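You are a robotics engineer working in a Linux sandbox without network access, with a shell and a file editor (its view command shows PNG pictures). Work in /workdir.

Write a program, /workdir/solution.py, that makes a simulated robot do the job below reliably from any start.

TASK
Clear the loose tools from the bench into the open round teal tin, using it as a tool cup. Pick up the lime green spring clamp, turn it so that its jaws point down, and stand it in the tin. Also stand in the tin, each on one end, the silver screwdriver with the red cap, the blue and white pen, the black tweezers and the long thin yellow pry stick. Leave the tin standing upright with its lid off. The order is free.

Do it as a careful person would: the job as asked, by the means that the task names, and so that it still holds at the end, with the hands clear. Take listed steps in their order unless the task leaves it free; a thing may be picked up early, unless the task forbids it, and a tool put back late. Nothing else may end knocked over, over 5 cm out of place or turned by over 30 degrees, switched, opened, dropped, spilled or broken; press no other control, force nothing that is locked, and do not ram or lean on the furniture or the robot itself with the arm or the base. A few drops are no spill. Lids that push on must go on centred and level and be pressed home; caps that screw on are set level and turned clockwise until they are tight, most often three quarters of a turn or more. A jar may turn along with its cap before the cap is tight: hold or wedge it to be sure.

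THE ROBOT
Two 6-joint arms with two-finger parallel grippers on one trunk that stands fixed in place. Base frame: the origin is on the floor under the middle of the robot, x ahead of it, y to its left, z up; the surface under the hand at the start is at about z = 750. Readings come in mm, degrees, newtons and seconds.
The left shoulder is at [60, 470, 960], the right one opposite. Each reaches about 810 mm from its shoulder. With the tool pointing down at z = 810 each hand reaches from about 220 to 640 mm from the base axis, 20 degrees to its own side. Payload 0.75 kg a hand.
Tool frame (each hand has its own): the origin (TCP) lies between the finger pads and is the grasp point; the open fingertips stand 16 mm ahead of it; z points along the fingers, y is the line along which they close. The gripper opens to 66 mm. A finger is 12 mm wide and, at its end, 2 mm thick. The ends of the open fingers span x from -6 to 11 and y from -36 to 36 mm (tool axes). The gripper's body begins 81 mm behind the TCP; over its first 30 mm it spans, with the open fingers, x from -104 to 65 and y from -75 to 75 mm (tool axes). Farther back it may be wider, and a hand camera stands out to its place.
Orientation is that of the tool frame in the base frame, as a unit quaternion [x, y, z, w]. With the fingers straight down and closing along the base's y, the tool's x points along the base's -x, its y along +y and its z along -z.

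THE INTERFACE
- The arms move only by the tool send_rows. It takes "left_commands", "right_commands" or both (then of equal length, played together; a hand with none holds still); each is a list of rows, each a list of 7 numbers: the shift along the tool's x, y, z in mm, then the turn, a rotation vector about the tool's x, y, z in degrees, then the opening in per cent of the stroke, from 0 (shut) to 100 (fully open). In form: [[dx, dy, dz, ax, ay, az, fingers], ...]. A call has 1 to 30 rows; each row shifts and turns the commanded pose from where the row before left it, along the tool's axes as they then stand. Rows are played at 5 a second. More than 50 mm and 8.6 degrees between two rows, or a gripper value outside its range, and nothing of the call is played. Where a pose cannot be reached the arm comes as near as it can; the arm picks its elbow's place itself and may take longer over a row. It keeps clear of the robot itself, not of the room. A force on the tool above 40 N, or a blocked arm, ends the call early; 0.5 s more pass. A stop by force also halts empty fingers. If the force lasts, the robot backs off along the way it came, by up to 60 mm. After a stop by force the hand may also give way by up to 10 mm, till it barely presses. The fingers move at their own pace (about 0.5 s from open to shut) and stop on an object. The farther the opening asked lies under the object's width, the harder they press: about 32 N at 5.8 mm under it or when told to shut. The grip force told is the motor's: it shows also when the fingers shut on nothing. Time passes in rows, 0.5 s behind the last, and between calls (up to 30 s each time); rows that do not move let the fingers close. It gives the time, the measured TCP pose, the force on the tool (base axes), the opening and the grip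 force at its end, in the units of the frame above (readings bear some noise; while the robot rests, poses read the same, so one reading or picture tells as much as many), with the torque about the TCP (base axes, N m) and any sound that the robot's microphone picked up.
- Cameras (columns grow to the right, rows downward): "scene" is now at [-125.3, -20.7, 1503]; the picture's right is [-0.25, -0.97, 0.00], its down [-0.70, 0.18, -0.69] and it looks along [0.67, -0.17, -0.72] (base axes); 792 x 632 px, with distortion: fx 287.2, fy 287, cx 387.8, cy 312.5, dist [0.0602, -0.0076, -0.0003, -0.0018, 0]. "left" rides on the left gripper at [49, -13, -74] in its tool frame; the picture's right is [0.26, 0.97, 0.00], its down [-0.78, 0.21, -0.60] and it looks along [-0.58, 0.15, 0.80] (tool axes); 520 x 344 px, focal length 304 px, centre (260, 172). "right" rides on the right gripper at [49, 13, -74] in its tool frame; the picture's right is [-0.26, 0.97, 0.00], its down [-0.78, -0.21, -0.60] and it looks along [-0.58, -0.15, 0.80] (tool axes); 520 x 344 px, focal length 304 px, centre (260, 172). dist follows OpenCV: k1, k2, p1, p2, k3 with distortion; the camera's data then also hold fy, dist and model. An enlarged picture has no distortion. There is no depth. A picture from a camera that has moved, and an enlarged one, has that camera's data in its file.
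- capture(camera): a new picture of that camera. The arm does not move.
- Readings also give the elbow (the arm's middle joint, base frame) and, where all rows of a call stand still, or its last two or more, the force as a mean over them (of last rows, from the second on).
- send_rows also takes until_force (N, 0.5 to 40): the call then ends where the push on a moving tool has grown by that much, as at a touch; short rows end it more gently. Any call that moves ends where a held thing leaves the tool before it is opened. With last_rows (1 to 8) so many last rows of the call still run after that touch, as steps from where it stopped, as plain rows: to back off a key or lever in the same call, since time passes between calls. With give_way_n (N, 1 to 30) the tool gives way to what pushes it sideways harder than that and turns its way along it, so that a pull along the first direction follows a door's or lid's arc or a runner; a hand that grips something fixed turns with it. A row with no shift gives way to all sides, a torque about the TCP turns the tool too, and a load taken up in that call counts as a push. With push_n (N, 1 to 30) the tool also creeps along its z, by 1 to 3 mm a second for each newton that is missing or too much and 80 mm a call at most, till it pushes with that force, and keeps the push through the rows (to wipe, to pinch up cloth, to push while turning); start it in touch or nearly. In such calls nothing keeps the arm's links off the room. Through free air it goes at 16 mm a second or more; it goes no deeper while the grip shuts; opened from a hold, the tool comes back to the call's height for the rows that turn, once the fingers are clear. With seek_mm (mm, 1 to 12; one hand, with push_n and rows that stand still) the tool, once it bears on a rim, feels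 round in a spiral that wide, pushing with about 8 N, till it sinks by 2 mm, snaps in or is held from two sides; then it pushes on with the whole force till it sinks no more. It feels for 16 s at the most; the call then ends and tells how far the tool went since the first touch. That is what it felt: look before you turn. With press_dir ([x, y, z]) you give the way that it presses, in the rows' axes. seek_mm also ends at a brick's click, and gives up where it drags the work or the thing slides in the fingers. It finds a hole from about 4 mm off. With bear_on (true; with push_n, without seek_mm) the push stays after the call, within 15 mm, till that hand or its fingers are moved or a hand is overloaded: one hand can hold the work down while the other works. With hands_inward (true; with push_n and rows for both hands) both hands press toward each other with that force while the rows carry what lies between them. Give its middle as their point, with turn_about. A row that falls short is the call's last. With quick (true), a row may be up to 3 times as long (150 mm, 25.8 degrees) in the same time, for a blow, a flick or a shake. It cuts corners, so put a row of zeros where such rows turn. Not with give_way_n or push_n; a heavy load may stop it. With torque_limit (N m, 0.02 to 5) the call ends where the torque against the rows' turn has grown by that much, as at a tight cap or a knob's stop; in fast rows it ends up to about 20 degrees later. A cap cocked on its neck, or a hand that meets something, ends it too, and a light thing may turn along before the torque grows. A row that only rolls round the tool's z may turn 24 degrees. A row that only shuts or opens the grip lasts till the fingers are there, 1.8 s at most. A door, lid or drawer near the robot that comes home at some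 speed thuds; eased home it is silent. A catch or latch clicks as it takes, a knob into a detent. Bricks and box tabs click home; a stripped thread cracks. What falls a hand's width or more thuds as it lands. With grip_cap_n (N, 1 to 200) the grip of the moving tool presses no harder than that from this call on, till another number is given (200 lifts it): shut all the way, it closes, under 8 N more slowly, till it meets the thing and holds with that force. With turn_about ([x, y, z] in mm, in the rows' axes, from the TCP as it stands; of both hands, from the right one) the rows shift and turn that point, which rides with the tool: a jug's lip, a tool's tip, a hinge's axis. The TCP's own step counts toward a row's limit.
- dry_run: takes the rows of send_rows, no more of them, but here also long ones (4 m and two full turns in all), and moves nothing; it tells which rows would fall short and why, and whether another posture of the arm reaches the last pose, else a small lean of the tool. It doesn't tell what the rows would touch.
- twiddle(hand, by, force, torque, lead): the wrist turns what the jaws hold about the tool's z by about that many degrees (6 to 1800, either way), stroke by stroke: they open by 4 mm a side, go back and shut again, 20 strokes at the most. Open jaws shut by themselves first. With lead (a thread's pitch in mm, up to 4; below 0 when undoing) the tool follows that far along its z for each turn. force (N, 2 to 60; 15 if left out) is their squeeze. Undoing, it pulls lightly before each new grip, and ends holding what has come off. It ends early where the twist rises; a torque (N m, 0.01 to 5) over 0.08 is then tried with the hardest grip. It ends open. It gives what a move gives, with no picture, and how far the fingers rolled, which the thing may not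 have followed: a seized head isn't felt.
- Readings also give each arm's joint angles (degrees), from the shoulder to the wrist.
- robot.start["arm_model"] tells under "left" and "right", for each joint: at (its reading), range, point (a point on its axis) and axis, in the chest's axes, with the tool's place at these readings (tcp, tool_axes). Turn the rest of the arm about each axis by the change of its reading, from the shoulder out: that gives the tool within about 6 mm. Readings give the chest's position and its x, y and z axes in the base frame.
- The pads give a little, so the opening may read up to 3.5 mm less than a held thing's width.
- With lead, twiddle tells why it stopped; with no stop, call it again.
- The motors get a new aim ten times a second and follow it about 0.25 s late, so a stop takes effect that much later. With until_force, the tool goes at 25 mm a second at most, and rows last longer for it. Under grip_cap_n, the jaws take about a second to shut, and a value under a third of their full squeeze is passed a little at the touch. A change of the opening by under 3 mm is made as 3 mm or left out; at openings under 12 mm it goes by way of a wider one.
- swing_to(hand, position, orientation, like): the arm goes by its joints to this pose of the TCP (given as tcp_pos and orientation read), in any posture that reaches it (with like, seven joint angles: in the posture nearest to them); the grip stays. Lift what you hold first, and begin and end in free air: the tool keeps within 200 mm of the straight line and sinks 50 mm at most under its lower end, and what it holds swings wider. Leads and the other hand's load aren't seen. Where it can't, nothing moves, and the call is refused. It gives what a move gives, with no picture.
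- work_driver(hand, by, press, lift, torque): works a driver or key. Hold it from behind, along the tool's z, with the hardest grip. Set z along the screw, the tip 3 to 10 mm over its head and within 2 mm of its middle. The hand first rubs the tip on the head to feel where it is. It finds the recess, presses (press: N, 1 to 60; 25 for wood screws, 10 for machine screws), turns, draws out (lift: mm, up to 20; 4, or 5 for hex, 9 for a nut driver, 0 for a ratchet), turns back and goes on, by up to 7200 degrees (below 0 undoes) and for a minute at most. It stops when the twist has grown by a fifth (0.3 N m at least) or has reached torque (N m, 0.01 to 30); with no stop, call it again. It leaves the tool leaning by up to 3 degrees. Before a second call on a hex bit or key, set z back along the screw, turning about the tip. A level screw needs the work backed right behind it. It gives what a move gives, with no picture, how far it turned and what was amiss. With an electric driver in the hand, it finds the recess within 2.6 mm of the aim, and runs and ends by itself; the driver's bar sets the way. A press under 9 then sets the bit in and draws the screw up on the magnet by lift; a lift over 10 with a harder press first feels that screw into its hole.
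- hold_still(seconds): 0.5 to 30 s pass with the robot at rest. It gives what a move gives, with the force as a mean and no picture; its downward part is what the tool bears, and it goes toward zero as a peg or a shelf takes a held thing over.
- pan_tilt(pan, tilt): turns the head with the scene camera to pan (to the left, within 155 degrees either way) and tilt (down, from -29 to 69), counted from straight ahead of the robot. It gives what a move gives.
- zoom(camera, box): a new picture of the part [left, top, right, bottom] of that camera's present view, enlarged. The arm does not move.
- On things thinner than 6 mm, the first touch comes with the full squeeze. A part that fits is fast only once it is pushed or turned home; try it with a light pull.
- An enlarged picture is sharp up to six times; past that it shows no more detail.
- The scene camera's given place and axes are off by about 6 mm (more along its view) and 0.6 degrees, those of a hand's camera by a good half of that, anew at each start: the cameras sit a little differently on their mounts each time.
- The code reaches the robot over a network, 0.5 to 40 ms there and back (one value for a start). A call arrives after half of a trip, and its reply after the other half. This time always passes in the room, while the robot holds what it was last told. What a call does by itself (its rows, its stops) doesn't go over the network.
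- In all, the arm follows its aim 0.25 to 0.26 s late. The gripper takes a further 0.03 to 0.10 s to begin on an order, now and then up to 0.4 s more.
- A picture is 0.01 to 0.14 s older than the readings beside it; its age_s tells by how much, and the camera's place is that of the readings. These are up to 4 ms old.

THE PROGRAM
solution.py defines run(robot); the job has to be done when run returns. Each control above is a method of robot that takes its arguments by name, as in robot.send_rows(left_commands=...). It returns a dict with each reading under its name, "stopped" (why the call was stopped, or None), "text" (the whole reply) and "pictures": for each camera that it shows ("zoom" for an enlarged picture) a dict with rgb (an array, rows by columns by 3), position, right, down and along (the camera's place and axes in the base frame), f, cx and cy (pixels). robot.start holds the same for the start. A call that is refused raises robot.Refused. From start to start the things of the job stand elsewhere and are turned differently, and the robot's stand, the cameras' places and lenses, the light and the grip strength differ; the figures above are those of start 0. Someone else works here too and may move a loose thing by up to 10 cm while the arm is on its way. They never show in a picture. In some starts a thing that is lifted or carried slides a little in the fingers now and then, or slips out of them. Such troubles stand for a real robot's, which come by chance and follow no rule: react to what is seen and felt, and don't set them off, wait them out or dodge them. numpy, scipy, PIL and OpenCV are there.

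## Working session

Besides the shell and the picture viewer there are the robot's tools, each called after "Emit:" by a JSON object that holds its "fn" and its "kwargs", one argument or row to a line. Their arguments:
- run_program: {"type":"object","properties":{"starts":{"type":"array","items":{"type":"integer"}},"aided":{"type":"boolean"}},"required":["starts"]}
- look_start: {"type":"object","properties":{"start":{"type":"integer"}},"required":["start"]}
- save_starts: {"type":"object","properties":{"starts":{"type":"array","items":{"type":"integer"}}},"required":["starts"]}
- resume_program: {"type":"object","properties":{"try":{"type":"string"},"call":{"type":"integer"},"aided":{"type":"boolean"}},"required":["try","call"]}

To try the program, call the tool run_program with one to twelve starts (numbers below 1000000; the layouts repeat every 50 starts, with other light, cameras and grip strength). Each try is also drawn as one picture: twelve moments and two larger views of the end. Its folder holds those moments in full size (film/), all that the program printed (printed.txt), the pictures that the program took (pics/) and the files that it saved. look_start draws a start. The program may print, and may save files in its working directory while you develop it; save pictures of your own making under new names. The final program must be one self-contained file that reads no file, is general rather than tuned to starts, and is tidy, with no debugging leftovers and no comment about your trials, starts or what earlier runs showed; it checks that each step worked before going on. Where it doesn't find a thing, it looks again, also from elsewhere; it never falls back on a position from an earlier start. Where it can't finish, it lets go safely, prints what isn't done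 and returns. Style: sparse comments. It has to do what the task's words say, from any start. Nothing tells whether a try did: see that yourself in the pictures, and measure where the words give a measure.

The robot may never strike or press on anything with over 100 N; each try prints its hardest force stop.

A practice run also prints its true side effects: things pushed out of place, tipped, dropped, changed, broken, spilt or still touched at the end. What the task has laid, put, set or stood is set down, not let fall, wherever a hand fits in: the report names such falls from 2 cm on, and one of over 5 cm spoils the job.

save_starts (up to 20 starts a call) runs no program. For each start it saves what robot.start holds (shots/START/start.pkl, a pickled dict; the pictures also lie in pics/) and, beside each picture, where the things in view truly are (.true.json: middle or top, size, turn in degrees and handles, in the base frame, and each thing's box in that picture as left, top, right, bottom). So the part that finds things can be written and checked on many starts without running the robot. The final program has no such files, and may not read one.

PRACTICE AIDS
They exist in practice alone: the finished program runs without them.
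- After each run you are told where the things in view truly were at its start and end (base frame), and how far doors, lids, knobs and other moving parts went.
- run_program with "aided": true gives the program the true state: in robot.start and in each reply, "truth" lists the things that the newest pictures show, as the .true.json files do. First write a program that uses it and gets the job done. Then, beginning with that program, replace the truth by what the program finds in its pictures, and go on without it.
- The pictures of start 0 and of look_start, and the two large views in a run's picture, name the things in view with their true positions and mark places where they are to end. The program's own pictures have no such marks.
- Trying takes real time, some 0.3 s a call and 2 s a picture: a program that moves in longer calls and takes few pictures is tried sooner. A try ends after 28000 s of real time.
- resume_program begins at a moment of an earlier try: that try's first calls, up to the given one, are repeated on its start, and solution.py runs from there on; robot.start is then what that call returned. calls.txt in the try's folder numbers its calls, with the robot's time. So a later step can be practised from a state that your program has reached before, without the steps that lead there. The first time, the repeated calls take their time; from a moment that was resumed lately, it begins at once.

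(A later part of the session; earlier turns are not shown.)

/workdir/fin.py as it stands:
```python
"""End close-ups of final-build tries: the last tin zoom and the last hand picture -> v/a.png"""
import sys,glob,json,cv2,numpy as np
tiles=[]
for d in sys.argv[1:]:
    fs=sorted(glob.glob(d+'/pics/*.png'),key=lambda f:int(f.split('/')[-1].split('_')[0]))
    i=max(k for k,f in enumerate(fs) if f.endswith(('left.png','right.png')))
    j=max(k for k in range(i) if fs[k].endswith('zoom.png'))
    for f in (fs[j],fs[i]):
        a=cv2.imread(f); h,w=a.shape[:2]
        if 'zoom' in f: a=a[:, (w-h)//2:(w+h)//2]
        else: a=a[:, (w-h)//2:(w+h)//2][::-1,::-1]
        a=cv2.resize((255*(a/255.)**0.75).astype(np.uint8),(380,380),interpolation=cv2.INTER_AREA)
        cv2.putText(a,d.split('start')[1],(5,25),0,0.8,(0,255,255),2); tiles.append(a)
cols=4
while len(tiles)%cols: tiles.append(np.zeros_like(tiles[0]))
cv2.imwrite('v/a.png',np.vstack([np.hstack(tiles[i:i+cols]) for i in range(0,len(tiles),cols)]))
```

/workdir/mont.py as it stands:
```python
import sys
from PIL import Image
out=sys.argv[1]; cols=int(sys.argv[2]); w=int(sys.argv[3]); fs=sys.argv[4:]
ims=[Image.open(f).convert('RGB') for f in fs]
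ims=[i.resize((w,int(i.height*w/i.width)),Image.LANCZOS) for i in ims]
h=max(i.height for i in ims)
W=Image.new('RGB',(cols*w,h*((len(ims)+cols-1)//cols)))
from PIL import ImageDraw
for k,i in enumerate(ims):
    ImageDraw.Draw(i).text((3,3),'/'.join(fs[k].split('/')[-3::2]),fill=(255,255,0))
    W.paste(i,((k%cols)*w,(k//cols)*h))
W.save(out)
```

View /workdir/v/a.png

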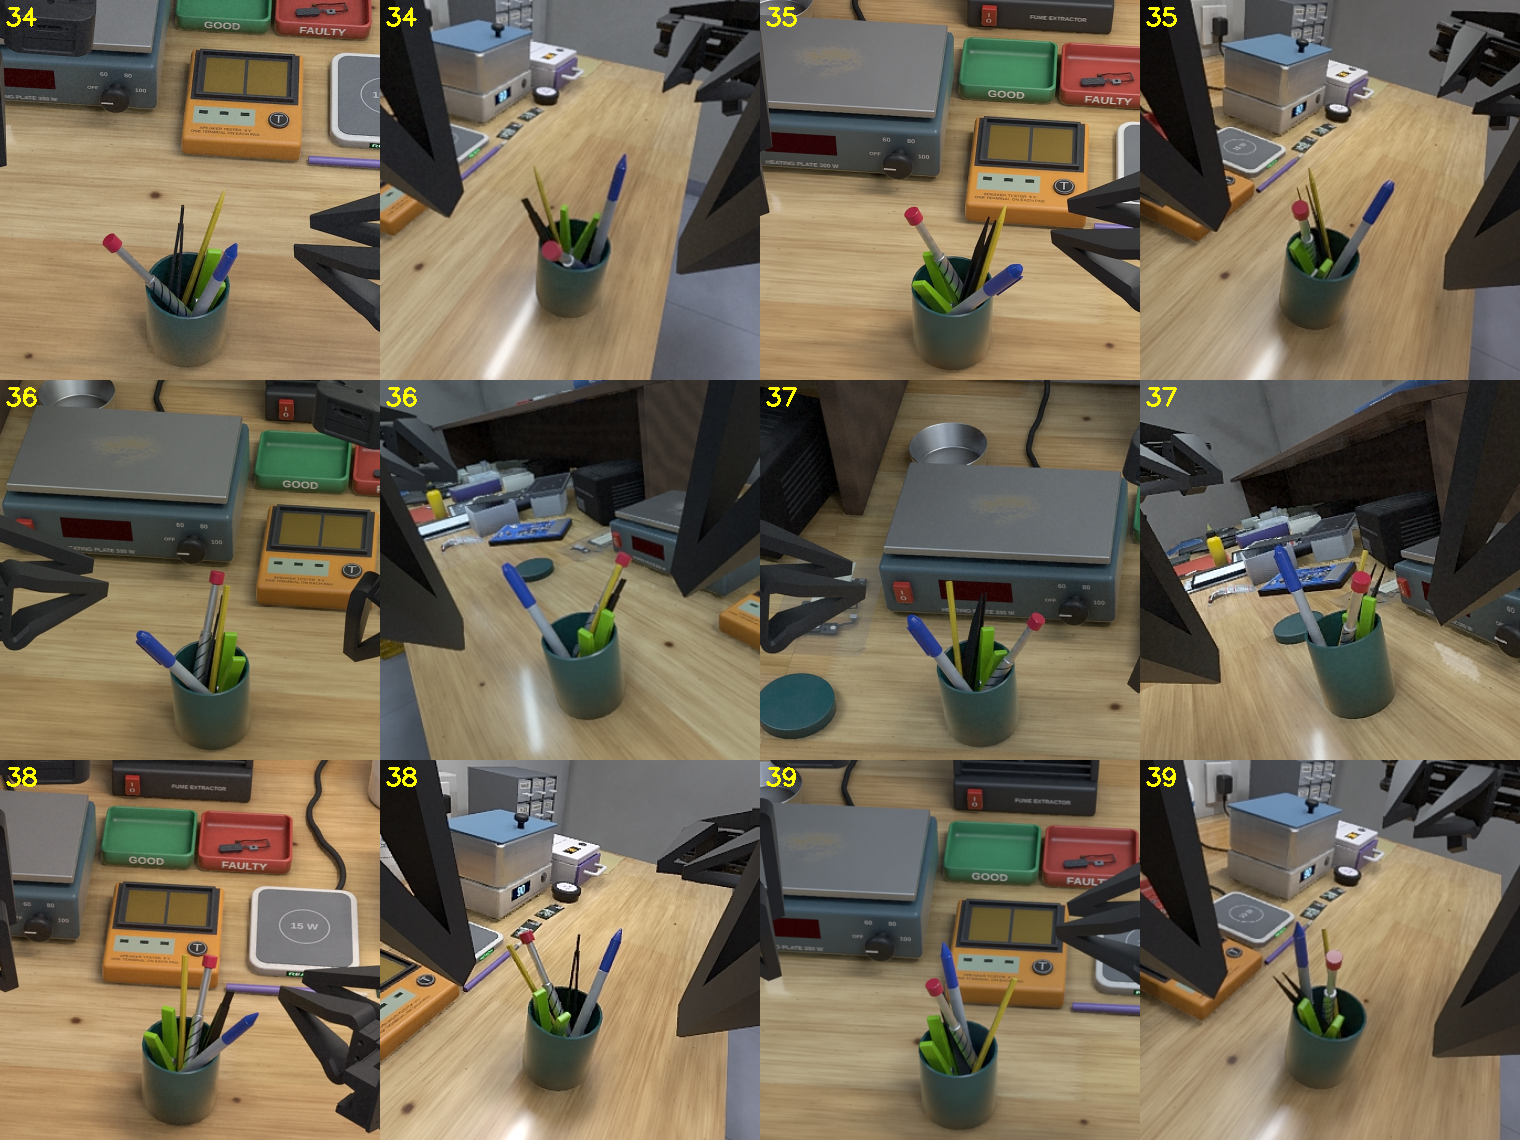

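Emit:
{"fn": "run_program", "kwargs": {
  "starts": [40,41,42,43,44,45,46,47,48,49]
}}

```text
start 40: the program ran to its end; ended at 621 s after 543 calls; force stops 0; side effects: none; picture: runs/041_start40/film.png
truly, at the start (base frame, mm): lime spring clamp middle [453.0, -124.0, 755.0], turned 13.0 degrees; teal tin top [593.0, -106.0, 754.0], turned 46.0 degrees; red capped screwdriver middle [457.0, -9.0, 755.0], turned 50.0 degrees; blue pen middle [579.0, -246.0, 755.0], turned 92.0 degrees; black tweezers middle [632.0, 150.0, 754.0], turned -14.0 degrees; yellow pry stick middle [464.0, 241.0, 752.0], turned 105.0 degrees; clamp arm middle [457.0, -139.0, 755.0], turned to -0.0 degrees (shut 0.0, open 28.0); red capped screwdriver swivel middle [499.0, 41.0, 755.0], turned to -0.0 degrees (shut 0.0, open 360.0); teal tin middle [593.0, -106.0, 781.0], turned 46.0 degrees; black tweezers leg middle [630.0, 146.0, 754.0], turned to -0.0 degrees (shut 0.0, open 4.0); teal tin lid middle [600.0, 280.0, 755.0], turned -90.0 degrees; glue brush middle [670.0, -162.0, 754.0], turned -90.0 degrees; test button middle [695.0, -75.0, 773.0], slid to -0.0 (shut 0.0, open 2.0)
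truly, at the end (base frame, mm): lime spring clamp middle [588.0, -92.0, 792.0], turned 73.0 degrees; teal tin top [593.0, -105.0, 754.0], turned 46.0 degrees; red capped screwdriver middle [607.0, -116.0, 804.0], turned 11.0 degrees; blue pen middle [576.0, -117.0, 812.0], turned 77.0 degrees; black tweezers middle [603.0, -104.0, 801.0], turned 9.0 degrees; yellow pry stick middle [609.0, -110.0, 804.0], turned 9.0 degrees; small glue cap middle [475.0, 579.0, 751.0], turned -90.0 degrees; squeezed glue tube middle [548.0, 544.0, 757.0], turned -90.0 degrees; large foam tray middle [571.0, 698.0, 761.0], turned -95.0 degrees; white tablet frame middle [561.0, 703.0, 753.0], turned -96.0 degrees; pink pick middle [642.0, 570.0, 761.0], turned -28.0 degrees; right white box middle [642.0, 581.0, 778.0], turned -93.0 degrees; white film scrap middle [596.0, 688.0, 763.0], turned -62.0 degrees; teal tin lid middle [600.0, 280.0, 755.0], turned -90.0 degrees; purple pick case middle [662.0, 558.0, 758.0], turned -93.0 degrees; removed phone display middle [674.0, 619.0, 807.0], turned -128.0 degrees
truly, parts that move: clamp arm turns from 0 (shut) to 28 (open) degrees: -0 at the start, -0 to 28 on the way, -0 at the end; red capped screwdriver swivel turns from 0 (shut) to 360 (open) degrees: -0 at the start, -10.3 to 3.5 on the way, -10.3 at the end; black tweezers leg turns from 0 (shut) to 4 (open) degrees: -0 at the start, -0 to 3.9 on the way, -0 at the end; test button slides from 0 (shut) to 2 (open) mm: -0 at the start, -0 to -0 on the way, -0 at the end; heat dial turns from 0 (shut) to 180 (open) degrees: 0 at the start, 0 to 0 on the way, 0 at the end; cleaner lid turns from 0 (shut) to 105 (open) degrees: -0 at the start, -0 to -0 on the way, -0 at the end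; cleaner start button slides from 0 (shut) to 2 (open) mm: -0 at the start, -0 to -0 on the way, -0 at the end; heating plate switch turns from -9 (shut) to 9 (open) degrees: -9 at the start, -9 to -9 on the way, -9 at the end

start 41: the program ran to its end; ended at 410 s after 369 calls; force stops 0; side effects: none; picture: runs/041_start41/film.png
truly, at the start (base frame, mm): lime spring clamp middle [522.0, -34.0, 755.0], turned -104.0 degrees; teal tin top [484.0, 88.0, 754.0], turned -88.0 degrees; red capped screwdriver middle [392.0, 136.0, 755.0], turned 121.0 degrees; blue pen middle [416.0, -39.0, 755.0], turned 12.0 degrees; black tweezers middle [533.0, 237.0, 754.0], turned -170.0 degrees; yellow pry stick middle [379.0, 335.0, 752.0], turned 73.0 degrees; red capped screwdriver swivel middle [359.0, 192.0, 755.0], turned to -0.0 degrees (shut 0.0, open 360.0); clamp arm middle [507.0, -31.0, 755.0], turned to -0.0 degrees (shut 0.0, open 28.0); teal tin middle [484.0, 88.0, 781.0], turned -88.0 degrees; black tweezers leg middle [533.0, 241.0, 754.0], turned to -0.0 degrees (shut 0.0, open 4.0); teal tin lid middle [550.0, 380.0, 755.0], turned -90.0 degrees; glue brush middle [620.0, -62.0, 754.0], turned -90.0 degrees; test button middle [645.0, 25.0, 773.0], slid to -0.0 (shut 0.0, open 2.0); logic board middle [635.0, -160.0, 751.0], turned -86.0 degrees; heat dial middle [653.0, 164.0, 779.0], turned to 0.0 degrees (shut 0.0, open 180.0); heating plate switch middle [663.0, 310.0, 782.0], turned to -9.0 degrees (shut -9.0, open 9.0)
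truly, at the end (base frame, mm): lime spring clamp middle [476.0, 99.0, 792.0], turned 81.0 degrees; teal tin top [484.0, 88.0, 754.0], turned -87.0 degrees; red capped screwdriver middle [468.0, 90.0, 804.0], turned 122.0 degrees; blue pen middle [506.0, 81.0, 817.0], turned -141.0 degrees; black tweezers middle [495.0, 90.0, 798.0], turned 16.0 degrees; yellow pry stick middle [500.0, 85.0, 803.0], turned 16.0 degrees; squeezed glue tube middle [498.0, 644.0, 757.0], turned -90.0 degrees; teal tin lid middle [550.0, 380.0, 755.0], turned -90.0 degrees; blue test board middle [623.0, 544.0, 757.0], turned -45.0 degrees; pink pick middle [592.0, 670.0, 761.0], turned -28.0 degrees; curing button middle [670.0, -440.0, 813.0], slid to -0.0 (shut 0.0, open 2.0); right white box middle [592.0, 681.0, 778.0], turned -93.0 degrees; red capped screwdriver swivel middle [448.0, 122.0, 857.0], turned to -3.3 degrees (shut 0.0, open 360.0); shielded earpiece speaker middle [647.0, 380.0, 754.0], turned -88.0 degrees; white film scrap middle [522.0, 790.0, 763.0], turned -60.0 degrees; removed phone display middle [624.0, 719.0, 807.0], turned -128.0 degrees
truly, parts that move: red capped screwdriver swivel turns from 0 (shut) to 360 (open) degrees: -0 at the start, -3.3 to 5.3 on the way, -3.3 at the end; clamp arm turns from 0 (shut) to 28 (open) degrees: -0 at the start, -0 to 28 on the way, -0 at the end; black tweezers leg turns from 0 (shut) to 4 (open) degrees: -0 at the start, -0 to 3.9 on the way, -0 at the end; test button slides from 0 (shut) to 2 (open) mm: -0 at the start, -0 to -0 on the way, -0 at the end; heat dial turns from 0 (shut) to 180 (open) degrees: 0 at the start, 0 to 0 on the way, 0 at the end; heating plate switch turns from -9 (shut) to 9 (open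) degrees: -9 at the start, -9 to -9 on the way, -9 at the end; curing button slides from 0 (shut) to 2 (open) mm: -0 at the start, -0 to -0 on the way, -0 at the end

start 42: the program ran to its end; ended at 489 s after 438 calls; force stops 0; side effects: none; picture: runs/041_start42/film.png
truly, at the start (base frame, mm): lime spring clamp middle [413.0, -90.0, 755.0], turned 91.0 degrees; teal tin top [565.0, -50.0, 754.0], turned -75.0 degrees; red capped screwdriver middle [471.0, 31.0, 755.0], turned -72.0 degrees; blue pen middle [507.0, -210.0, 755.0], turned 4.0 degrees; black tweezers middle [535.0, 158.0, 754.0], turned -97.0 degrees; yellow pry stick middle [447.0, 202.0, 752.0], turned -40.0 degrees; black tweezers leg middle [531.0, 158.0, 754.0], turned to -0.0 degrees (shut 0.0, open 4.0); red capped screwdriver swivel middle [491.0, -30.0, 755.0], turned to -0.0 degrees (shut 0.0, open 360.0); clamp arm middle [429.0, -90.0, 755.0], turned to -0.0 degrees (shut 0.0, open 28.0); teal tin middle [565.0, -50.0, 781.0], turned -75.0 degrees; teal tin lid middle [600.0, 330.0, 755.0], turned -90.0 degrees; heat dial middle [703.0, 114.0, 779.0], turned to 0.0 degrees (shut 0.0, open 180.0); heating plate switch middle [713.0, 260.0, 782.0], turned to -9.0 degrees (shut -9.0, open 9.0); test button middle [695.0, -25.0, 773.0], slid to -0.0 (shut 0.0, open 2.0); shielded earpiece speaker middle [697.0, 330.0, 754.0], turned -88.0 degrees; speaker tester middle [725.0, 5.0, 763.0], turned -90.0 degrees
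truly, at the end (base frame, mm): lime spring clamp middle [577.0, -54.0, 793.0], turned -143.0 degrees; teal tin top [568.0, -51.0, 754.0], turned -71.0 degrees; red capped screwdriver middle [568.0, -37.0, 802.0], turned 56.0 degrees; blue pen middle [563.0, -30.0, 814.0], turned -127.0 degrees; black tweezers middle [581.0, -46.0, 801.0], turned 179.0 degrees; yellow pry stick middle [575.0, -44.0, 805.0], turned 43.0 degrees; small glue cap middle [475.0, 629.0, 751.0], turned -90.0 degrees; squeezed glue tube middle [548.0, 594.0, 757.0], turned -90.0 degrees; teal tin lid middle [600.0, 330.0, 755.0], turned -90.0 degrees; pink pick middle [642.0, 620.0, 761.0], turned -28.0 degrees; right white box middle [642.0, 631.0, 778.0], turned -93.0 degrees; large foam tray middle [571.0, 748.0, 761.0], turned -95.0 degrees; blue test board middle [673.0, 494.0, 757.0], turned -45.0 degrees; white tablet frame middle [561.0, 753.0, 753.0], turned -96.0 degrees
truly, parts that move: black tweezers leg turns from 0 (shut) to 4 (open) degrees: -0 at the start, -0 to 3.9 on the way, -0 at the end; red capped screwdriver swivel turns from 0 (shut) to 360 (open) degrees: -0 at the start, -0 to 45.1 on the way, 42.4 at the end; clamp arm turns from 0 (shut) to 28 (open) degrees: -0 at the start, -0 to 28 on the way, -0 at the end; heat dial turns from 0 (shut) to 180 (open) degrees: 0 at the start, 0 to 0 on the way, 0 at the end; heating plate switch turns from -9 (shut) to 9 (open) degrees: -9 at the start, -9 to -9 on the way, -9 at the end; test button slides from 0 (shut) to 2 (open) mm: -0 at the start, -0 to -0 on the way, -0 at the end; cleaner lid turns from 0 (shut) to 105 (open) degrees: -0 at the start, -0 to -0 on the way, -0 at the end; cleaner start button slides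 from 0 (shut) to 2 (open) mm: -0 at the start, -0 to -0 on the way, -0 at the end

start 43: the program ran to its end; ended at 512 s after 441 calls; force stops 0; side effects: none; picture: runs/041_start43/film.png
truly, at the start (base frame, mm): lime spring clamp middle [410.0, 66.0, 755.0], turned -120.0 degrees; teal tin top [549.0, 163.0, 754.0], turned 133.0 degrees; red capped screwdriver middle [347.0, 68.0, 755.0], turned 100.0 degrees; blue pen middle [339.0, -88.0, 755.0], turned -52.0 degrees; black tweezers middle [345.0, 181.0, 754.0], turned 30.0 degrees; yellow pry stick middle [416.0, 178.0, 752.0], turned -90.0 degrees; black tweezers leg middle [347.0, 177.0, 754.0], turned to -0.0 degrees (shut 0.0, open 4.0); teal tin lid middle [500.0, 330.0, 755.0], turned -90.0 degrees; teal tin middle [549.0, 163.0, 781.0], turned 133.0 degrees; red capped screwdriver swivel middle [336.0, 132.0, 755.0], turned to -0.0 degrees (shut 0.0, open 360.0); heating plate switch middle [613.0, 260.0, 782.0], turned to -9.0 degrees (shut -9.0, open 9.0); clamp arm middle [395.0, 73.0, 755.0], turned to -0.0 degrees (shut 0.0, open 28.0); shielded earpiece speaker middle [597.0, 330.0, 754.0], turned -88.0 degrees; heat dial middle [603.0, 114.0, 779.0], turned to 0.0 degrees (shut 0.0, open 180.0); clear mixed flex bag middle [623.0, 332.0, 754.0]; slim earpiece speaker middle [625.0, 331.0, 753.0], turned -91.0 degrees
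truly, at the end (base frame, mm): lime spring clamp middle [556.0, 158.0, 793.0], turned -149.0 degrees; teal tin top [548.0, 163.0, 754.0], turned 133.0 degrees; red capped screwdriver middle [534.0, 172.0, 803.0], turned 102.0 degrees; blue pen middle [563.0, 177.0, 812.0], turned -176.0 degrees; black tweezers middle [565.0, 162.0, 802.0], turned -56.0 degrees; yellow pry stick middle [561.0, 171.0, 802.0], turned 8.0 degrees; squeezed glue tube middle [448.0, 594.0, 757.0], turned -90.0 degrees; teal tin lid middle [500.0, 330.0, 755.0], turned -90.0 degrees; pink pick middle [542.0, 620.0, 761.0], turned -28.0 degrees; right white box middle [542.0, 631.0, 778.0], turned -93.0 degrees; blue test board middle [573.0, 494.0, 757.0], turned -45.0 degrees; curing button middle [620.0, -490.0, 813.0], slid to -0.0 (shut 0.0, open 2.0); removed phone display middle [574.0, 669.0, 807.0], turned -128.0 degrees; white film scrap middle [472.0, 740.0, 763.0], turned -60.0 degrees; red capped screwdriver swivel middle [526.0, 209.0, 856.0], turned to -27.6 degrees (shut 0.0, open 360.0); glue pot lid middle [588.0, -353.0, 766.0], turned -90.0 degrees
truly, parts that move: black tweezers leg turns from 0 (shut) to 4 (open) degrees: -0 at the start, -0 to 3.9 on the way, -0 at the end; red capped screwdriver swivel turns from 0 (shut) to 360 (open) degrees: -0 at the start, -27.6 to -0 on the way, -27.6 at the end; heating plate switch turns from -9 (shut) to 9 (open) degrees: -9 at the start, -9 to -9 on the way, -9 at the end; clamp arm turns from 0 (shut) to 28 (open) degrees: -0 at the start, -0 to 28 on the way, -0 at the end; heat dial turns from 0 (shut) to 180 (open) degrees: 0 at the start, 0 to 0 on the way, 0 at the end; curing button slides from 0 (shut) to 2 (open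) mm: -0 at the start, -0 to -0 on the way, -0 at the end; test button slides from 0 (shut) to 2 (open) mm: -0 at the start, -0 to -0 on the way, -0 at the end

start 44: the program ran to its end; ended at 527 s after 453 calls; force stops 0; side effects: none; picture: runs/041_start44/film.png
truly, at the start (base frame, mm): lime spring clamp middle [486.0, -44.0, 755.0], turned 140.0 degrees; teal tin top [384.0, -24.0, 754.0], turned 142.0 degrees; red capped screwdriver middle [352.0, 88.0, 755.0], turned -137.0 degrees; blue pen middle [375.0, -187.0, 755.0], turned 91.0 degrees; black tweezers middle [450.0, 74.0, 754.0], turned -97.0 degrees; yellow pry stick middle [388.0, 253.0, 752.0], turned 66.0 degrees; black tweezers leg middle [446.0, 75.0, 754.0], turned to -0.0 degrees (shut 0.0, open 4.0); red capped screwdriver swivel middle [305.0, 44.0, 755.0], turned to -0.0 degrees (shut 0.0, open 360.0); teal tin middle [384.0, -24.0, 781.0], turned 142.0 degrees; heat dial middle [603.0, 114.0, 779.0], turned to 0.0 degrees (shut 0.0, open 180.0); teal tin lid middle [500.0, 330.0, 755.0], turned -90.0 degrees; clamp arm middle [497.0, -31.0, 755.0], turned to -0.0 degrees (shut 0.0, open 28.0); heating plate switch middle [613.0, 260.0, 782.0], turned to -9.0 degrees (shut -9.0, open 9.0); test button middle [595.0, -25.0, 773.0], slid to -0.0 (shut 0.0, open 2.0); glue brush middle [570.0, -112.0, 754.0], turned -90.0 degrees; speaker tester middle [625.0, 5.0, 763.0], turned -90.0 degrees
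truly, at the end (base frame, mm): lime spring clamp middle [372.0, -12.0, 793.0], turned 71.0 degrees; teal tin top [383.0, -24.0, 754.0], turned 143.0 degrees; red capped screwdriver middle [397.0, -27.0, 802.0], turned 18.0 degrees; blue pen middle [402.0, -34.0, 814.0], turned -161.0 degrees; black tweezers middle [393.0, -19.0, 802.0], turned -155.0 degrees; yellow pry stick middle [385.0, -18.0, 809.0], turned 21.0 degrees; squeezed glue tube middle [448.0, 594.0, 757.0], turned -90.0 degrees; teal tin lid middle [500.0, 330.0, 755.0], turned -90.0 degrees; pink pick middle [542.0, 620.0, 761.0], turned -28.0 degrees; right white box middle [542.0, 632.0, 778.0], turned -93.0 degrees; blue test board middle [573.0, 494.0, 757.0], turned -44.0 degrees; curing button middle [620.0, -490.0, 813.0], slid to -0.0 (shut 0.0, open 2.0); removed phone display middle [574.0, 669.0, 807.0], turned -128.0 degrees; white film scrap middle [471.0, 740.0, 763.0], turned -60.0 degrees; glue pot lid middle [588.0, -353.0, 766.0], turned -90.0 degrees; large foam tray middle [471.0, 749.0, 761.0], turned -95.0 degrees
truly, parts that move: black tweezers leg turns from 0 (shut) to 4 (open) degrees: -0 at the start, -0 to 3.9 on the way, -0 at the end; red capped screwdriver swivel turns from 0 (shut) to 360 (open) degrees: -0 at the start, -18.8 to 30.5 on the way, 30.5 at the end; heat dial turns from 0 (shut) to 180 (open) degrees: 0 at the start, 0 to 0 on the way, 0 at the end; clamp arm turns from 0 (shut) to 28 (open) degrees: -0 at the start, -0 to 28 on the way, -0 at the end; heating plate switch turns from -9 (shut) to 9 (open) degrees: -9 at the start, -9 to -9 on the way, -9 at the end; test button slides from 0 (shut) to 2 (open) mm: -0 at the start, -0 to -0 on the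 way, -0 at the end; curing button slides from 0 (shut) to 2 (open) mm: -0 at the start, -0 to -0 on the way, -0 at the end; cleaner start button slides from 0 (shut) to 2 (open) mm: -0 at the start, -0 to -0 on the way, -0 at the end

start 45: the program ran to its end; ended at 441 s after 403 calls; force stops 0; side effects: none; picture: runs/041_start45/film.png
truly, at the start (base frame, mm): lime spring clamp middle [371.0, 49.0, 755.0], turned 148.0 degrees; teal tin top [471.0, -4.0, 754.0], turned -86.0 degrees; red capped screwdriver middle [371.0, 146.0, 755.0], turned 172.0 degrees; blue pen middle [362.0, -225.0, 755.0], turned -43.0 degrees; black tweezers middle [532.0, 177.0, 754.0], turned 40.0 degrees; yellow pry stick middle [367.0, 307.0, 752.0], turned -76.0 degrees; red capped screwdriver swivel middle [306.0, 155.0, 755.0], turned to -0.0 degrees (shut 0.0, open 360.0); clamp arm middle [380.0, 62.0, 755.0], turned to -0.0 degrees (shut 0.0, open 28.0); teal tin lid middle [500.0, 330.0, 755.0], turned -90.0 degrees; teal tin middle [471.0, -4.0, 781.0], turned -86.0 degrees; black tweezers leg middle [534.0, 173.0, 754.0], turned to -0.0 degrees (shut 0.0, open 4.0); heating plate switch middle [613.0, 260.0, 782.0], turned to -9.0 degrees (shut -9.0, open 9.0); heat dial middle [603.0, 114.0, 779.0], turned to 0.0 degrees (shut 0.0, open 180.0); shielded earpiece speaker middle [597.0, 330.0, 754.0], turned -88.0 degrees; clear mixed flex bag middle [623.0, 332.0, 754.0]; slim earpiece speaker middle [625.0, 331.0, 753.0], turned -91.0 degrees
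truly, at the end (base frame, mm): lime spring clamp middle [478.0, -20.0, 793.0], turned -117.0 degrees; teal tin top [470.0, -5.0, 754.0], turned -85.0 degrees; red capped screwdriver middle [484.0, -4.0, 802.0], turned -25.0 degrees; blue pen middle [492.0, 1.0, 816.0], turned -32.0 degrees; black tweezers middle [477.0, -12.0, 798.0], turned 157.0 degrees; yellow pry stick middle [457.0, 15.0, 813.0], turned 72.0 degrees; squeezed glue tube middle [448.0, 594.0, 757.0], turned -90.0 degrees; teal tin lid middle [500.0, 330.0, 755.0], turned -90.0 degrees; pink pick middle [542.0, 620.0, 761.0], turned -28.0 degrees; right white box middle [542.0, 631.0, 778.0], turned -93.0 degrees; blue test board middle [573.0, 494.0, 757.0], turned -45.0 degrees; curing button middle [620.0, -490.0, 813.0], slid to -0.0 (shut 0.0, open 2.0); removed phone display middle [574.0, 669.0, 807.0], turned -128.0 degrees; white film scrap middle [472.0, 740.0, 763.0], turned -60.0 degrees; glue pot lid middle [588.0, -353.0, 766.0], turned -90.0 degrees; large foam tray middle [471.0, 748.0, 761.0], turned -95.0 degrees
truly, parts that move: red capped screwdriver swivel turns from 0 (shut) to 360 (open) degrees: -0 at the start, -0.6 to 6.8 on the way, 1.5 at the end; clamp arm turns from 0 (shut) to 28 (open) degrees: -0 at the start, -0 to 28 on the way, -0 at the end; black tweezers leg turns from 0 (shut) to 4 (open) degrees: -0 at the start, -0 to 3.9 on the way, -0 at the end; heating plate switch turns from -9 (shut) to 9 (open) degrees: -9 at the start, -9 to -9 on the way, -9 at the end; heat dial turns from 0 (shut) to 180 (open) degrees: 0 at the start, 0 to 0 on the way, 0 at the end; curing button slides from 0 (shut) to 2 (open) mm: -0 at the start, -0 to -0 on the way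, -0 at the end; test button slides from 0 (shut) to 2 (open) mm: -0 at the start, -0 to -0 on the way, -0 at the end; cleaner lid turns from 0 (shut) to 105 (open) degrees: -0 at the start, -0 to -0 on the way, -0 at the end

start 46: the program ran to its end; ended at 574 s after 504 calls; force stops 0; side effects: none; picture: runs/041_start46/film.png
truly, at the start (base frame, mm): lime spring clamp middle [552.0, 21.0, 755.0], turned 88.0 degrees; teal tin top [636.0, 205.0, 754.0], turned 46.0 degrees; red capped screwdriver middle [489.0, 103.0, 755.0], turned 117.0 degrees; blue pen middle [507.0, -114.0, 755.0], turned 163.0 degrees; black tweezers middle [495.0, 373.0, 754.0], turned 7.0 degrees; yellow pry stick middle [447.0, 248.0, 752.0], turned -15.0 degrees; black tweezers leg middle [495.0, 369.0, 754.0], turned to -0.0 degrees (shut 0.0, open 4.0); red capped screwdriver swivel middle [460.0, 161.0, 755.0], turned to -0.0 degrees (shut 0.0, open 360.0); clamp arm middle [568.0, 21.0, 755.0], turned to -0.0 degrees (shut 0.0, open 28.0); teal tin lid middle [600.0, 380.0, 755.0], turned -90.0 degrees; teal tin middle [636.0, 205.0, 781.0], turned 46.0 degrees; glue brush middle [670.0, -62.0, 754.0], turned -90.0 degrees; test button middle [695.0, 25.0, 773.0], slid to -0.0 (shut 0.0, open 2.0); heating plate switch middle [713.0, 310.0, 782.0], turned to -9.0 degrees (shut -9.0, open 9.0)
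truly, at the end (base frame, mm): lime spring clamp middle [652.0, 200.0, 793.0], turned -75.0 degrees; teal tin top [636.0, 206.0, 754.0], turned 44.0 degrees; red capped screwdriver middle [643.0, 218.0, 802.0], turned 28.0 degrees; blue pen middle [644.0, 228.0, 818.0], turned 20.0 degrees; black tweezers middle [648.0, 208.0, 798.0], turned 17.0 degrees; yellow pry stick middle [654.0, 217.0, 808.0], turned -162.0 degrees; squeezed glue tube middle [548.0, 644.0, 757.0], turned -90.0 degrees; teal tin lid middle [600.0, 380.0, 755.0], turned -90.0 degrees
truly, parts that move: black tweezers leg turns from 0 (shut) to 4 (open) degrees: -0 at the start, -0 to 3.9 on the way, -0 at the end; red capped screwdriver swivel turns from 0 (shut) to 360 (open) degrees: -0 at the start, -1.8 to 9 on the way, 7 at the end; clamp arm turns from 0 (shut) to 28 (open) degrees: -0 at the start, -0 to 28 on the way, -0 at the end; test button slides from 0 (shut) to 2 (open) mm: -0 at the start, -0 to -0 on the way, -0 at the end; heating plate switch turns from -9 (shut) to 9 (open) degrees: -9 at the start, -9 to -9 on the way, -9 at the end; heat dial turns from 0 (shut) to 180 (open) degrees: 0 at the start, 0 to 0 on the way, 0 at the end; curing button slides from 0 (shut) to 2 (open) mm: -0 at the start, -0 to -0 on the way, -0 at the end; cleaner start button slides from 0 (shut) to 2 (open) mm: -0 at the start, -0 to -0 on the way, -0 at the end
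In doubt: the last look did not confirm that the pen stands in the tin.

start 47: the program ran to its end; ended at 645 s after 551 calls; force stops 1, the hardest at 40 N; side effects: none; picture: runs/041_start47/film.png
truly, at the start (base frame, mm): lime spring clamp middle [613.0, -112.0, 755.0], turned -92.0 degrees; teal tin top [604.0, 163.0, 754.0], turned -41.0 degrees; red capped screwdriver middle [471.0, 18.0, 755.0], turned 14.0 degrees; blue pen middle [500.0, -110.0, 755.0], turned 27.0 degrees; black tweezers middle [644.0, 276.0, 754.0], turned -38.0 degrees; yellow pry stick middle [420.0, 258.0, 752.0], turned 83.0 degrees; teal tin middle [604.0, 163.0, 781.0], turned -41.0 degrees; black tweezers leg middle [640.0, 272.0, 754.0], turned to -0.0 degrees (shut 0.0, open 4.0); teal tin lid middle [600.0, 380.0, 755.0], turned -90.0 degrees; heat dial middle [703.0, 164.0, 779.0], turned to 0.0 degrees (shut 0.0, open 180.0); heating plate switch middle [713.0, 310.0, 782.0], turned to -9.0 degrees (shut -9.0, open 9.0)
truly, at the end (base frame, mm): lime spring clamp middle [617.0, 156.0, 792.0], turned -73.0 degrees; teal tin top [604.0, 163.0, 754.0], turned -41.0 degrees; red capped screwdriver middle [618.0, 171.0, 804.0], turned -13.0 degrees; blue pen middle [589.0, 146.0, 818.0], turned 103.0 degrees; black tweezers middle [616.0, 163.0, 802.0], turned 165.0 degrees; yellow pry stick middle [598.0, 178.0, 803.0], turned 81.0 degrees; squeezed glue tube middle [548.0, 644.0, 757.0], turned -90.0 degrees; teal tin lid middle [600.0, 380.0, 755.0], turned -90.0 degrees; blue test board middle [673.0, 544.0, 757.0], turned -44.0 degrees
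truly, parts that move: black tweezers leg turns from 0 (shut) to 4 (open) degrees: -0 at the start, -0 to 1 on the way, -0 at the end; heat dial turns from 0 (shut) to 180 (open) degrees: 0 at the start, 0 to 0 on the way, 0 at the end; heating plate switch turns from -9 (shut) to 9 (open) degrees: -9 at the start, -9 to -9 on the way, -9 at the end; clamp arm turns from 0 (shut) to 28 (open) degrees: -0 at the start, -0 to 28 on the way, -0 at the end; cleaner start button slides from 0 (shut) to 2 (open) mm: -0 at the start, -0 to -0 on the way, -0 at the end; red capped screwdriver swivel turns from 0 (shut) to 360 (open) degrees: -0 at the start, -0.1 to 27.6 on the way, 27.6 at the end; test button slides from 0 (shut) to 2 (open) mm: -0 at the start, -0 to -0 on the way, -0 at the end; curing button slides from 0 (shut) to 2 (open) mm: -0 at the start, -0 to -0 on the way, -0 at the end

start 48: the program ran to its end; ended at 608 s after 507 calls; force stops 0; side effects: none; picture: runs/041_start48/film.png
truly, at the start (base frame, mm): lime spring clamp middle [504.0, -180.0, 755.0], turned 13.0 degrees; teal tin top [539.0, 63.0, 754.0], turned -151.0 degrees; red capped screwdriver middle [454.0, -33.0, 755.0], turned 66.0 degrees; blue pen middle [519.0, -283.0, 755.0], turned 147.0 degrees; black tweezers middle [589.0, 154.0, 754.0], turned -35.0 degrees; yellow pry stick middle [496.0, 316.0, 752.0], turned -108.0 degrees; clamp arm middle [508.0, -195.0, 755.0], turned to -0.0 degrees (shut 0.0, open 28.0); teal tin middle [539.0, 63.0, 781.0], turned -151.0 degrees; black tweezers leg middle [587.0, 150.0, 754.0], turned to -0.0 degrees (shut 0.0, open 4.0); teal tin lid middle [600.0, 280.0, 755.0], turned -90.0 degrees; glue brush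 middle [670.0, -162.0, 754.0], turned -90.0 degrees; test button middle [695.0, -75.0, 773.0], slid to -0.0 (shut 0.0, open 2.0)
truly, at the end (base frame, mm): lime spring clamp middle [537.0, 79.0, 792.0], turned 78.0 degrees; teal tin top [540.0, 63.0, 754.0], turned -152.0 degrees; red capped screwdriver middle [552.0, 49.0, 806.0], turned 6.0 degrees; blue pen middle [523.0, 49.0, 814.0], turned -100.0 degrees; black tweezers middle [550.0, 60.0, 798.0], turned -174.0 degrees; yellow pry stick middle [555.0, 56.0, 803.0], turned 9.0 degrees; small glue cap middle [475.0, 579.0, 751.0], turned -90.0 degrees; squeezed glue tube middle [548.0, 544.0, 757.0], turned -90.0 degrees; large foam tray middle [571.0, 698.0, 761.0], turned -95.0 degrees; white tablet frame middle [561.0, 703.0, 753.0], turned -96.0 degrees; pink pick middle [642.0, 570.0, 761.0], turned -28.0 degrees; right white box middle [642.0, 581.0, 778.0], turned -93.0 degrees; white film scrap middle [596.0, 688.0, 763.0], turned -62.0 degrees; teal tin lid middle [600.0, 280.0, 755.0], turned -90.0 degrees; purple pick case middle [662.0, 558.0, 758.0], turned -93.0 degrees; removed phone display middle [674.0, 619.0, 807.0], turned -128.0 degrees
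truly, parts that move: clamp arm turns from 0 (shut) to 28 (open) degrees: -0 at the start, -0 to 28 on the way, -0 at the end; black tweezers leg turns from 0 (shut) to 4 (open) degrees: -0 at the start, -0 to 3.9 on the way, -0 at the end; test button slides from 0 (shut) to 2 (open) mm: -0 at the start, -0 to -0 on the way, -0 at the end; cleaner start button slides from 0 (shut) to 2 (open) mm: -0 at the start, -0 to -0 on the way, -0 at the end; cleaner lid turns from 0 (shut) to 105 (open) degrees: -0 at the start, -0 to -0 on the way, -0 at the end; red capped screwdriver swivel turns from 0 (shut) to 360 (open) degrees: -0 at the start, -0.6 to 22.9 on the way, 22.9 at the end; heat dial turns from 0 (shut) to 180 (open) degrees: 0 at the start, 0 to 0 on the way, 0 at the end; heating plate switch turns from -9 (shut) to 9 (open) degrees: -9 at the start, -9 to -9 on the way, -9 at the end

start 49: the program ran to its end; ended at 470 s after 414 calls; force stops 0; side effects: none; picture: runs/041_start49/film.png
truly, at the start (base frame, mm): lime spring clamp middle [432.0, -82.0, 755.0], turned 14.0 degrees; teal tin top [416.0, 2.0, 754.0], turned -1.0 degrees; red capped screwdriver middle [350.0, -27.0, 755.0], turned 103.0 degrees; blue pen middle [438.0, -198.0, 755.0], turned 75.0 degrees; black tweezers middle [415.0, 140.0, 754.0], turned 67.0 degrees; yellow pry stick middle [366.0, 314.0, 752.0], turned -91.0 degrees; clamp arm middle [436.0, -97.0, 755.0], turned to -0.0 degrees (shut 0.0, open 28.0); teal tin middle [416.0, 2.0, 781.0], turned -1.0 degrees; black tweezers leg middle [419.0, 138.0, 754.0], turned to -0.0 degrees (shut 0.0, open 4.0); glue brush middle [570.0, -162.0, 754.0], turned -90.0 degrees; test button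 middle [595.0, -75.0, 773.0], slid to -0.0 (shut 0.0, open 2.0); red capped screwdriver swivel middle [335.0, 37.0, 755.0], turned to -0.0 degrees (shut 0.0, open 360.0); teal tin lid middle [500.0, 280.0, 755.0], turned -90.0 degrees; logic board middle [585.0, -260.0, 751.0], turned -86.0 degrees; speaker tester middle [625.0, -45.0, 763.0], turned -90.0 degrees; charging pad middle [645.0, -168.0, 755.0], turned -90.0 degrees
truly, at the end (base frame, mm): lime spring clamp middle [402.0, 11.0, 791.0], turned -180.0 degrees; teal tin top [417.0, 4.0, 754.0], turned 1.0 degrees; red capped screwdriver middle [431.0, 9.0, 803.0], turned 59.0 degrees; blue pen middle [429.0, -12.0, 811.0], turned 166.0 degrees; black tweezers middle [425.0, 15.0, 800.0], turned 61.0 degrees; yellow pry stick middle [427.0, -5.0, 804.0], turned -14.0 degrees; small glue cap middle [375.0, 579.0, 751.0], turned -90.0 degrees; squeezed glue tube middle [448.0, 544.0, 757.0], turned -90.0 degrees; right white box middle [542.0, 581.0, 778.0], turned -93.0 degrees; pink pick middle [542.0, 570.0, 761.0], turned -28.0 degrees; white film scrap middle [471.0, 690.0, 763.0], turned -60.0 degrees; removed phone display middle [574.0, 619.0, 807.0], turned -128.0 degrees; large foam tray middle [471.0, 698.0, 761.0], turned -95.0 degrees; purple pick case middle [562.0, 558.0, 758.0], turned -93.0 degrees; white tablet frame middle [461.0, 703.0, 753.0], turned -96.0 degrees; white film scrap middle [496.0, 689.0, 763.0], turned -62.0 degrees
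truly, parts that move: clamp arm turns from 0 (shut) to 28 (open) degrees: -0 at the start, -0 to 28 on the way, -0 at the end; black tweezers leg turns from 0 (shut) to 4 (open) degrees: -0 at the start, -0 to 3.9 on the way, -0 at the end; test button slides from 0 (shut) to 2 (open) mm: -0 at the start, -0 to -0 on the way, -0 at the end; red capped screwdriver swivel turns from 0 (shut) to 360 (open) degrees: -0 at the start, -43.2 to -0 on the way, -21.4 at the end; heat dial turns from 0 (shut) to 180 (open) degrees: 0 at the start, 0 to 0 on the way, 0 at the end; curing button slides from 0 (shut) to 2 (open) mm: -0 at the start, -0 to -0 on the way, -0 at the end; heating plate switch turns from -9 (shut) to 9 (open) degrees: -9 at the start, -9 to -9 on the way, -9 at the end; cleaner start button slides from 0 (shut) to 2 (open) mm: -0 at the start, -0 to -0 on the way, -0 at the end
```

```bash
cd /workdir && for d in runs/041_*; do echo "$d: $(cat $d/printed.txt)"; done; python fin.py runs/041_start4[0-5]; cp v/a.png v/b.png; python fin.py runs/041_start4[6-9]; grep -v "send_rows$\|capture$\|zoom$" runs/041_start47/calls.txt | head
```

```text
runs/041_start40: 
runs/041_start41: 
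runs/041_start42: 
runs/041_start43: 
runs/041_start44: 
runs/041_start45: 
runs/041_start46: In doubt: the last look did not confirm that the pen stands in the tin.
runs/041_start47: 
runs/041_start48: 
runs/041_start49: 
3 6.1 s pan_tilt
```

View /workdir/v/b.png

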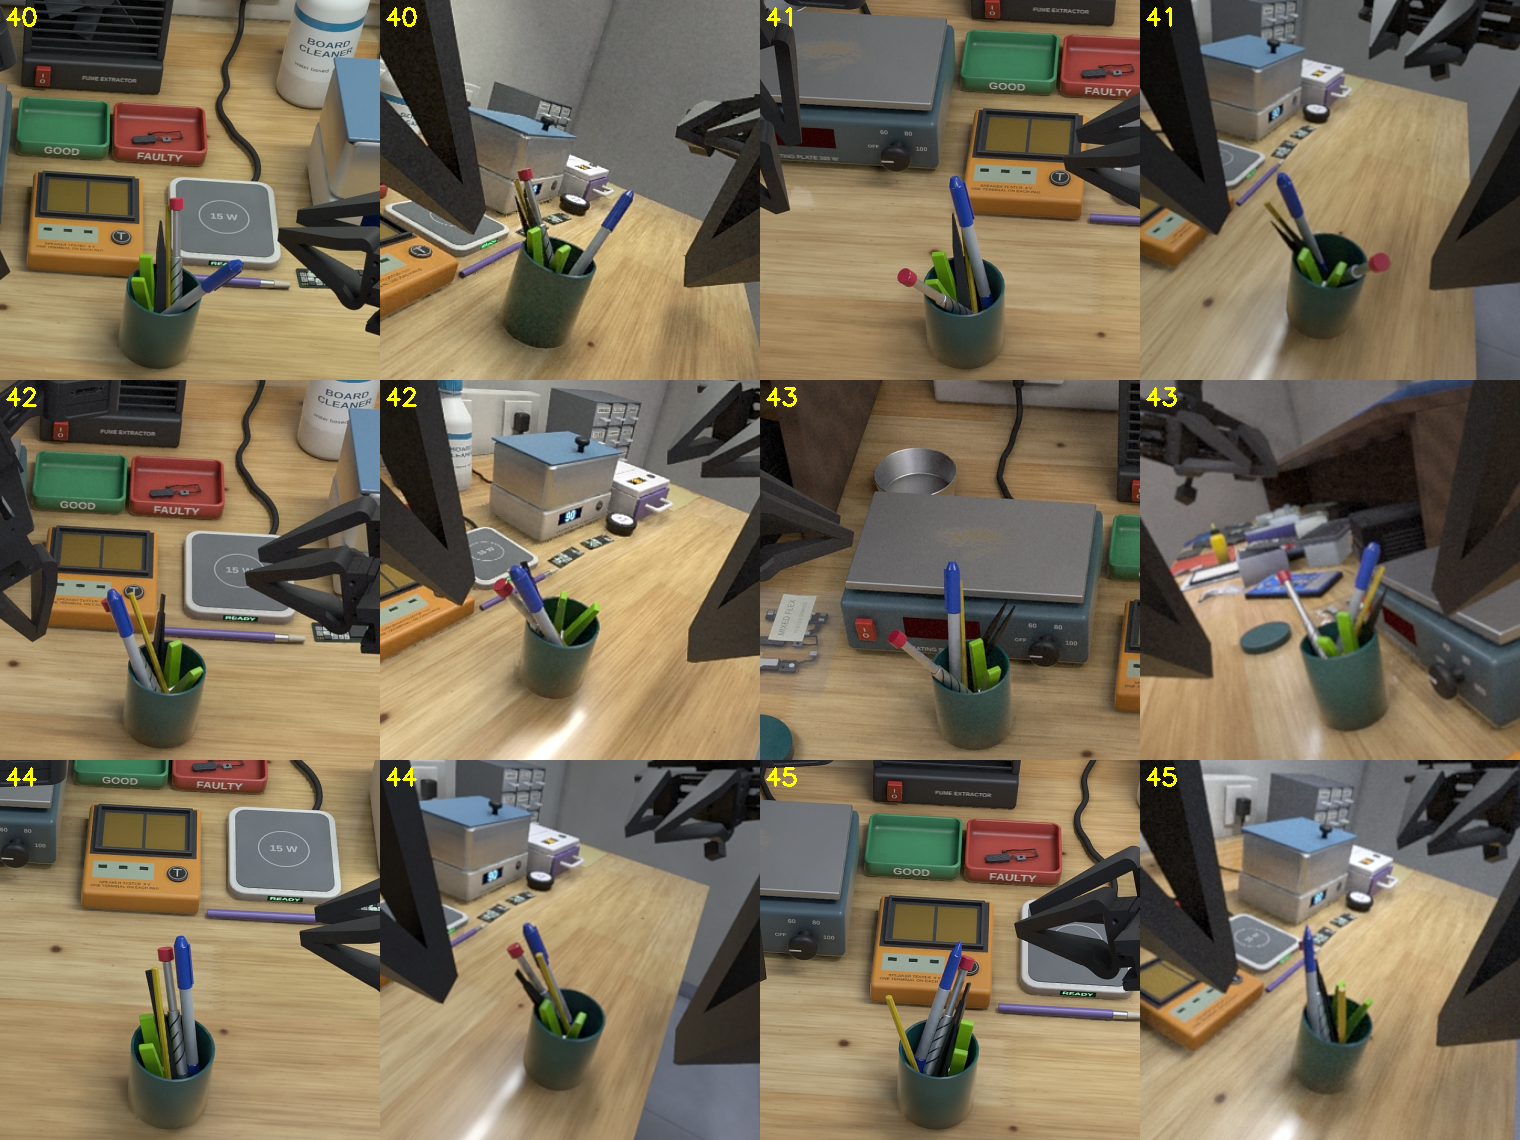

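View /workdir/v/a.png

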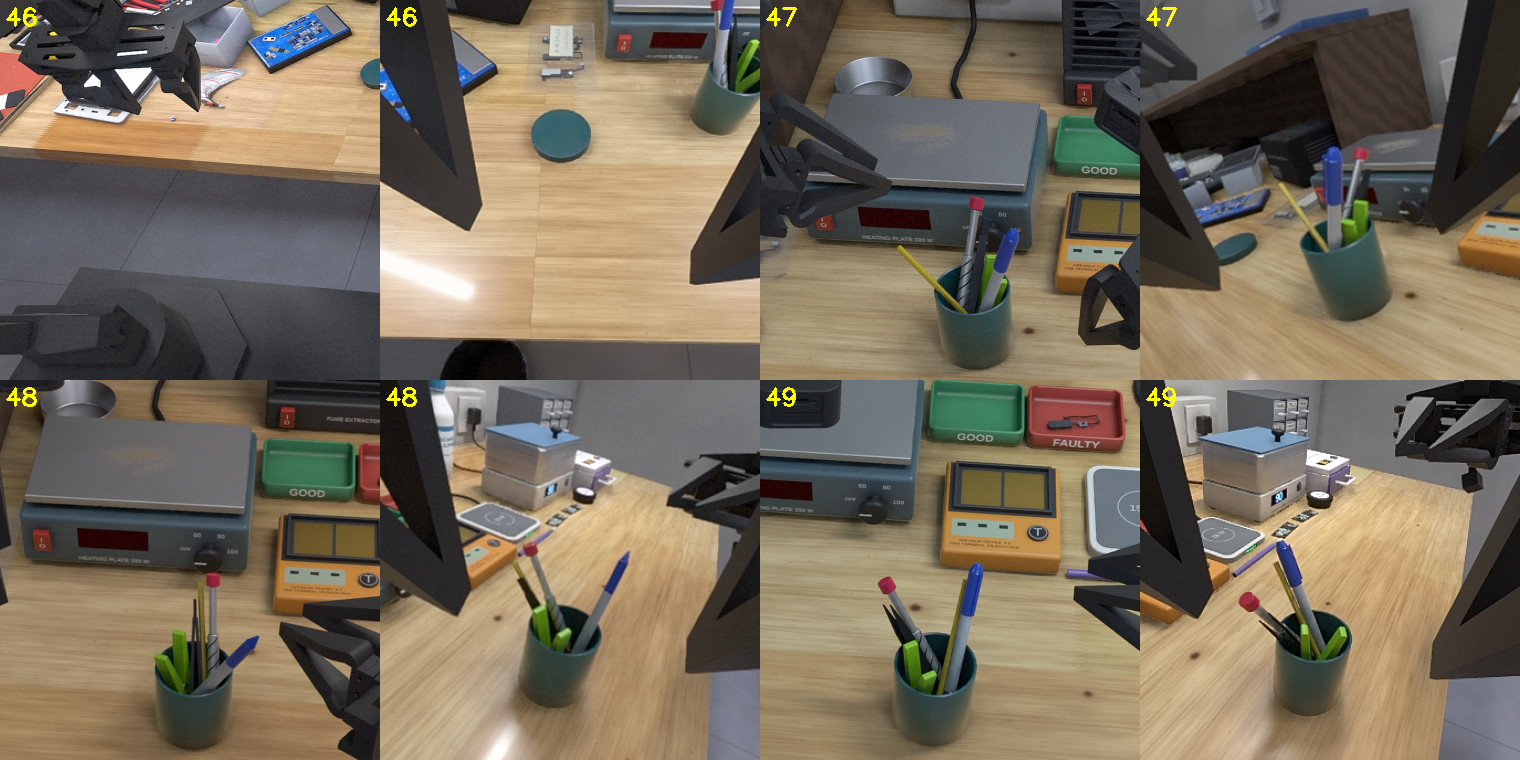

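```bash
cd /workdir && ls runs/041_start46/pics/*.png | tail -26 | xargs -n1 basename | tr '\n' ' '; python mont.py v/a.png 5 380 $(ls runs/041_start46/pics/*.png | tail -20); tail -40 runs/041_start46/calls.txt | awk '{printf "%s:%s ", $1, $4}'
```

```text
455_right.png 475_zoom.png 476_right.png 478_zoom.png 479_right.png 482_zoom.png 483_right.png 517_zoom.png 519_right.png 523_scene.png 524_zoom.png 525_zoom.png 526_zoom.png 527_zoom.png 528_zoom.png 529_zoom.png 530_zoom.png 531_zoom.png 532_zoom.png 534_right.png 537_right.png 540_left.png 544_left.png 546_zoom.png 547_zoom.png 548_zoom.png 465:send_rows 466:send_rows 467:send_rows 468:send_rows 469:send_rows 470:send_rows 471:send_rows 472:send_rows 473:send_rows 474:send_rows 475:zoom 476:send_rows 477:capture 478:send_rows 479:send_rows 480:capture 481:zoom 482:zoom 483:zoom 484:zoom 485:zoom 486:zoom 487:zoom 488:zoom 489:zoom 490:send_rows 491:capture 492:send_rows 493:send_rows 494:capture 495:send_rows 496:send_rows 497:capture 498:send_rows 499:send_rows 500:capture 501:send_rows 502:zoom 503:zoom 504:zoom 
```

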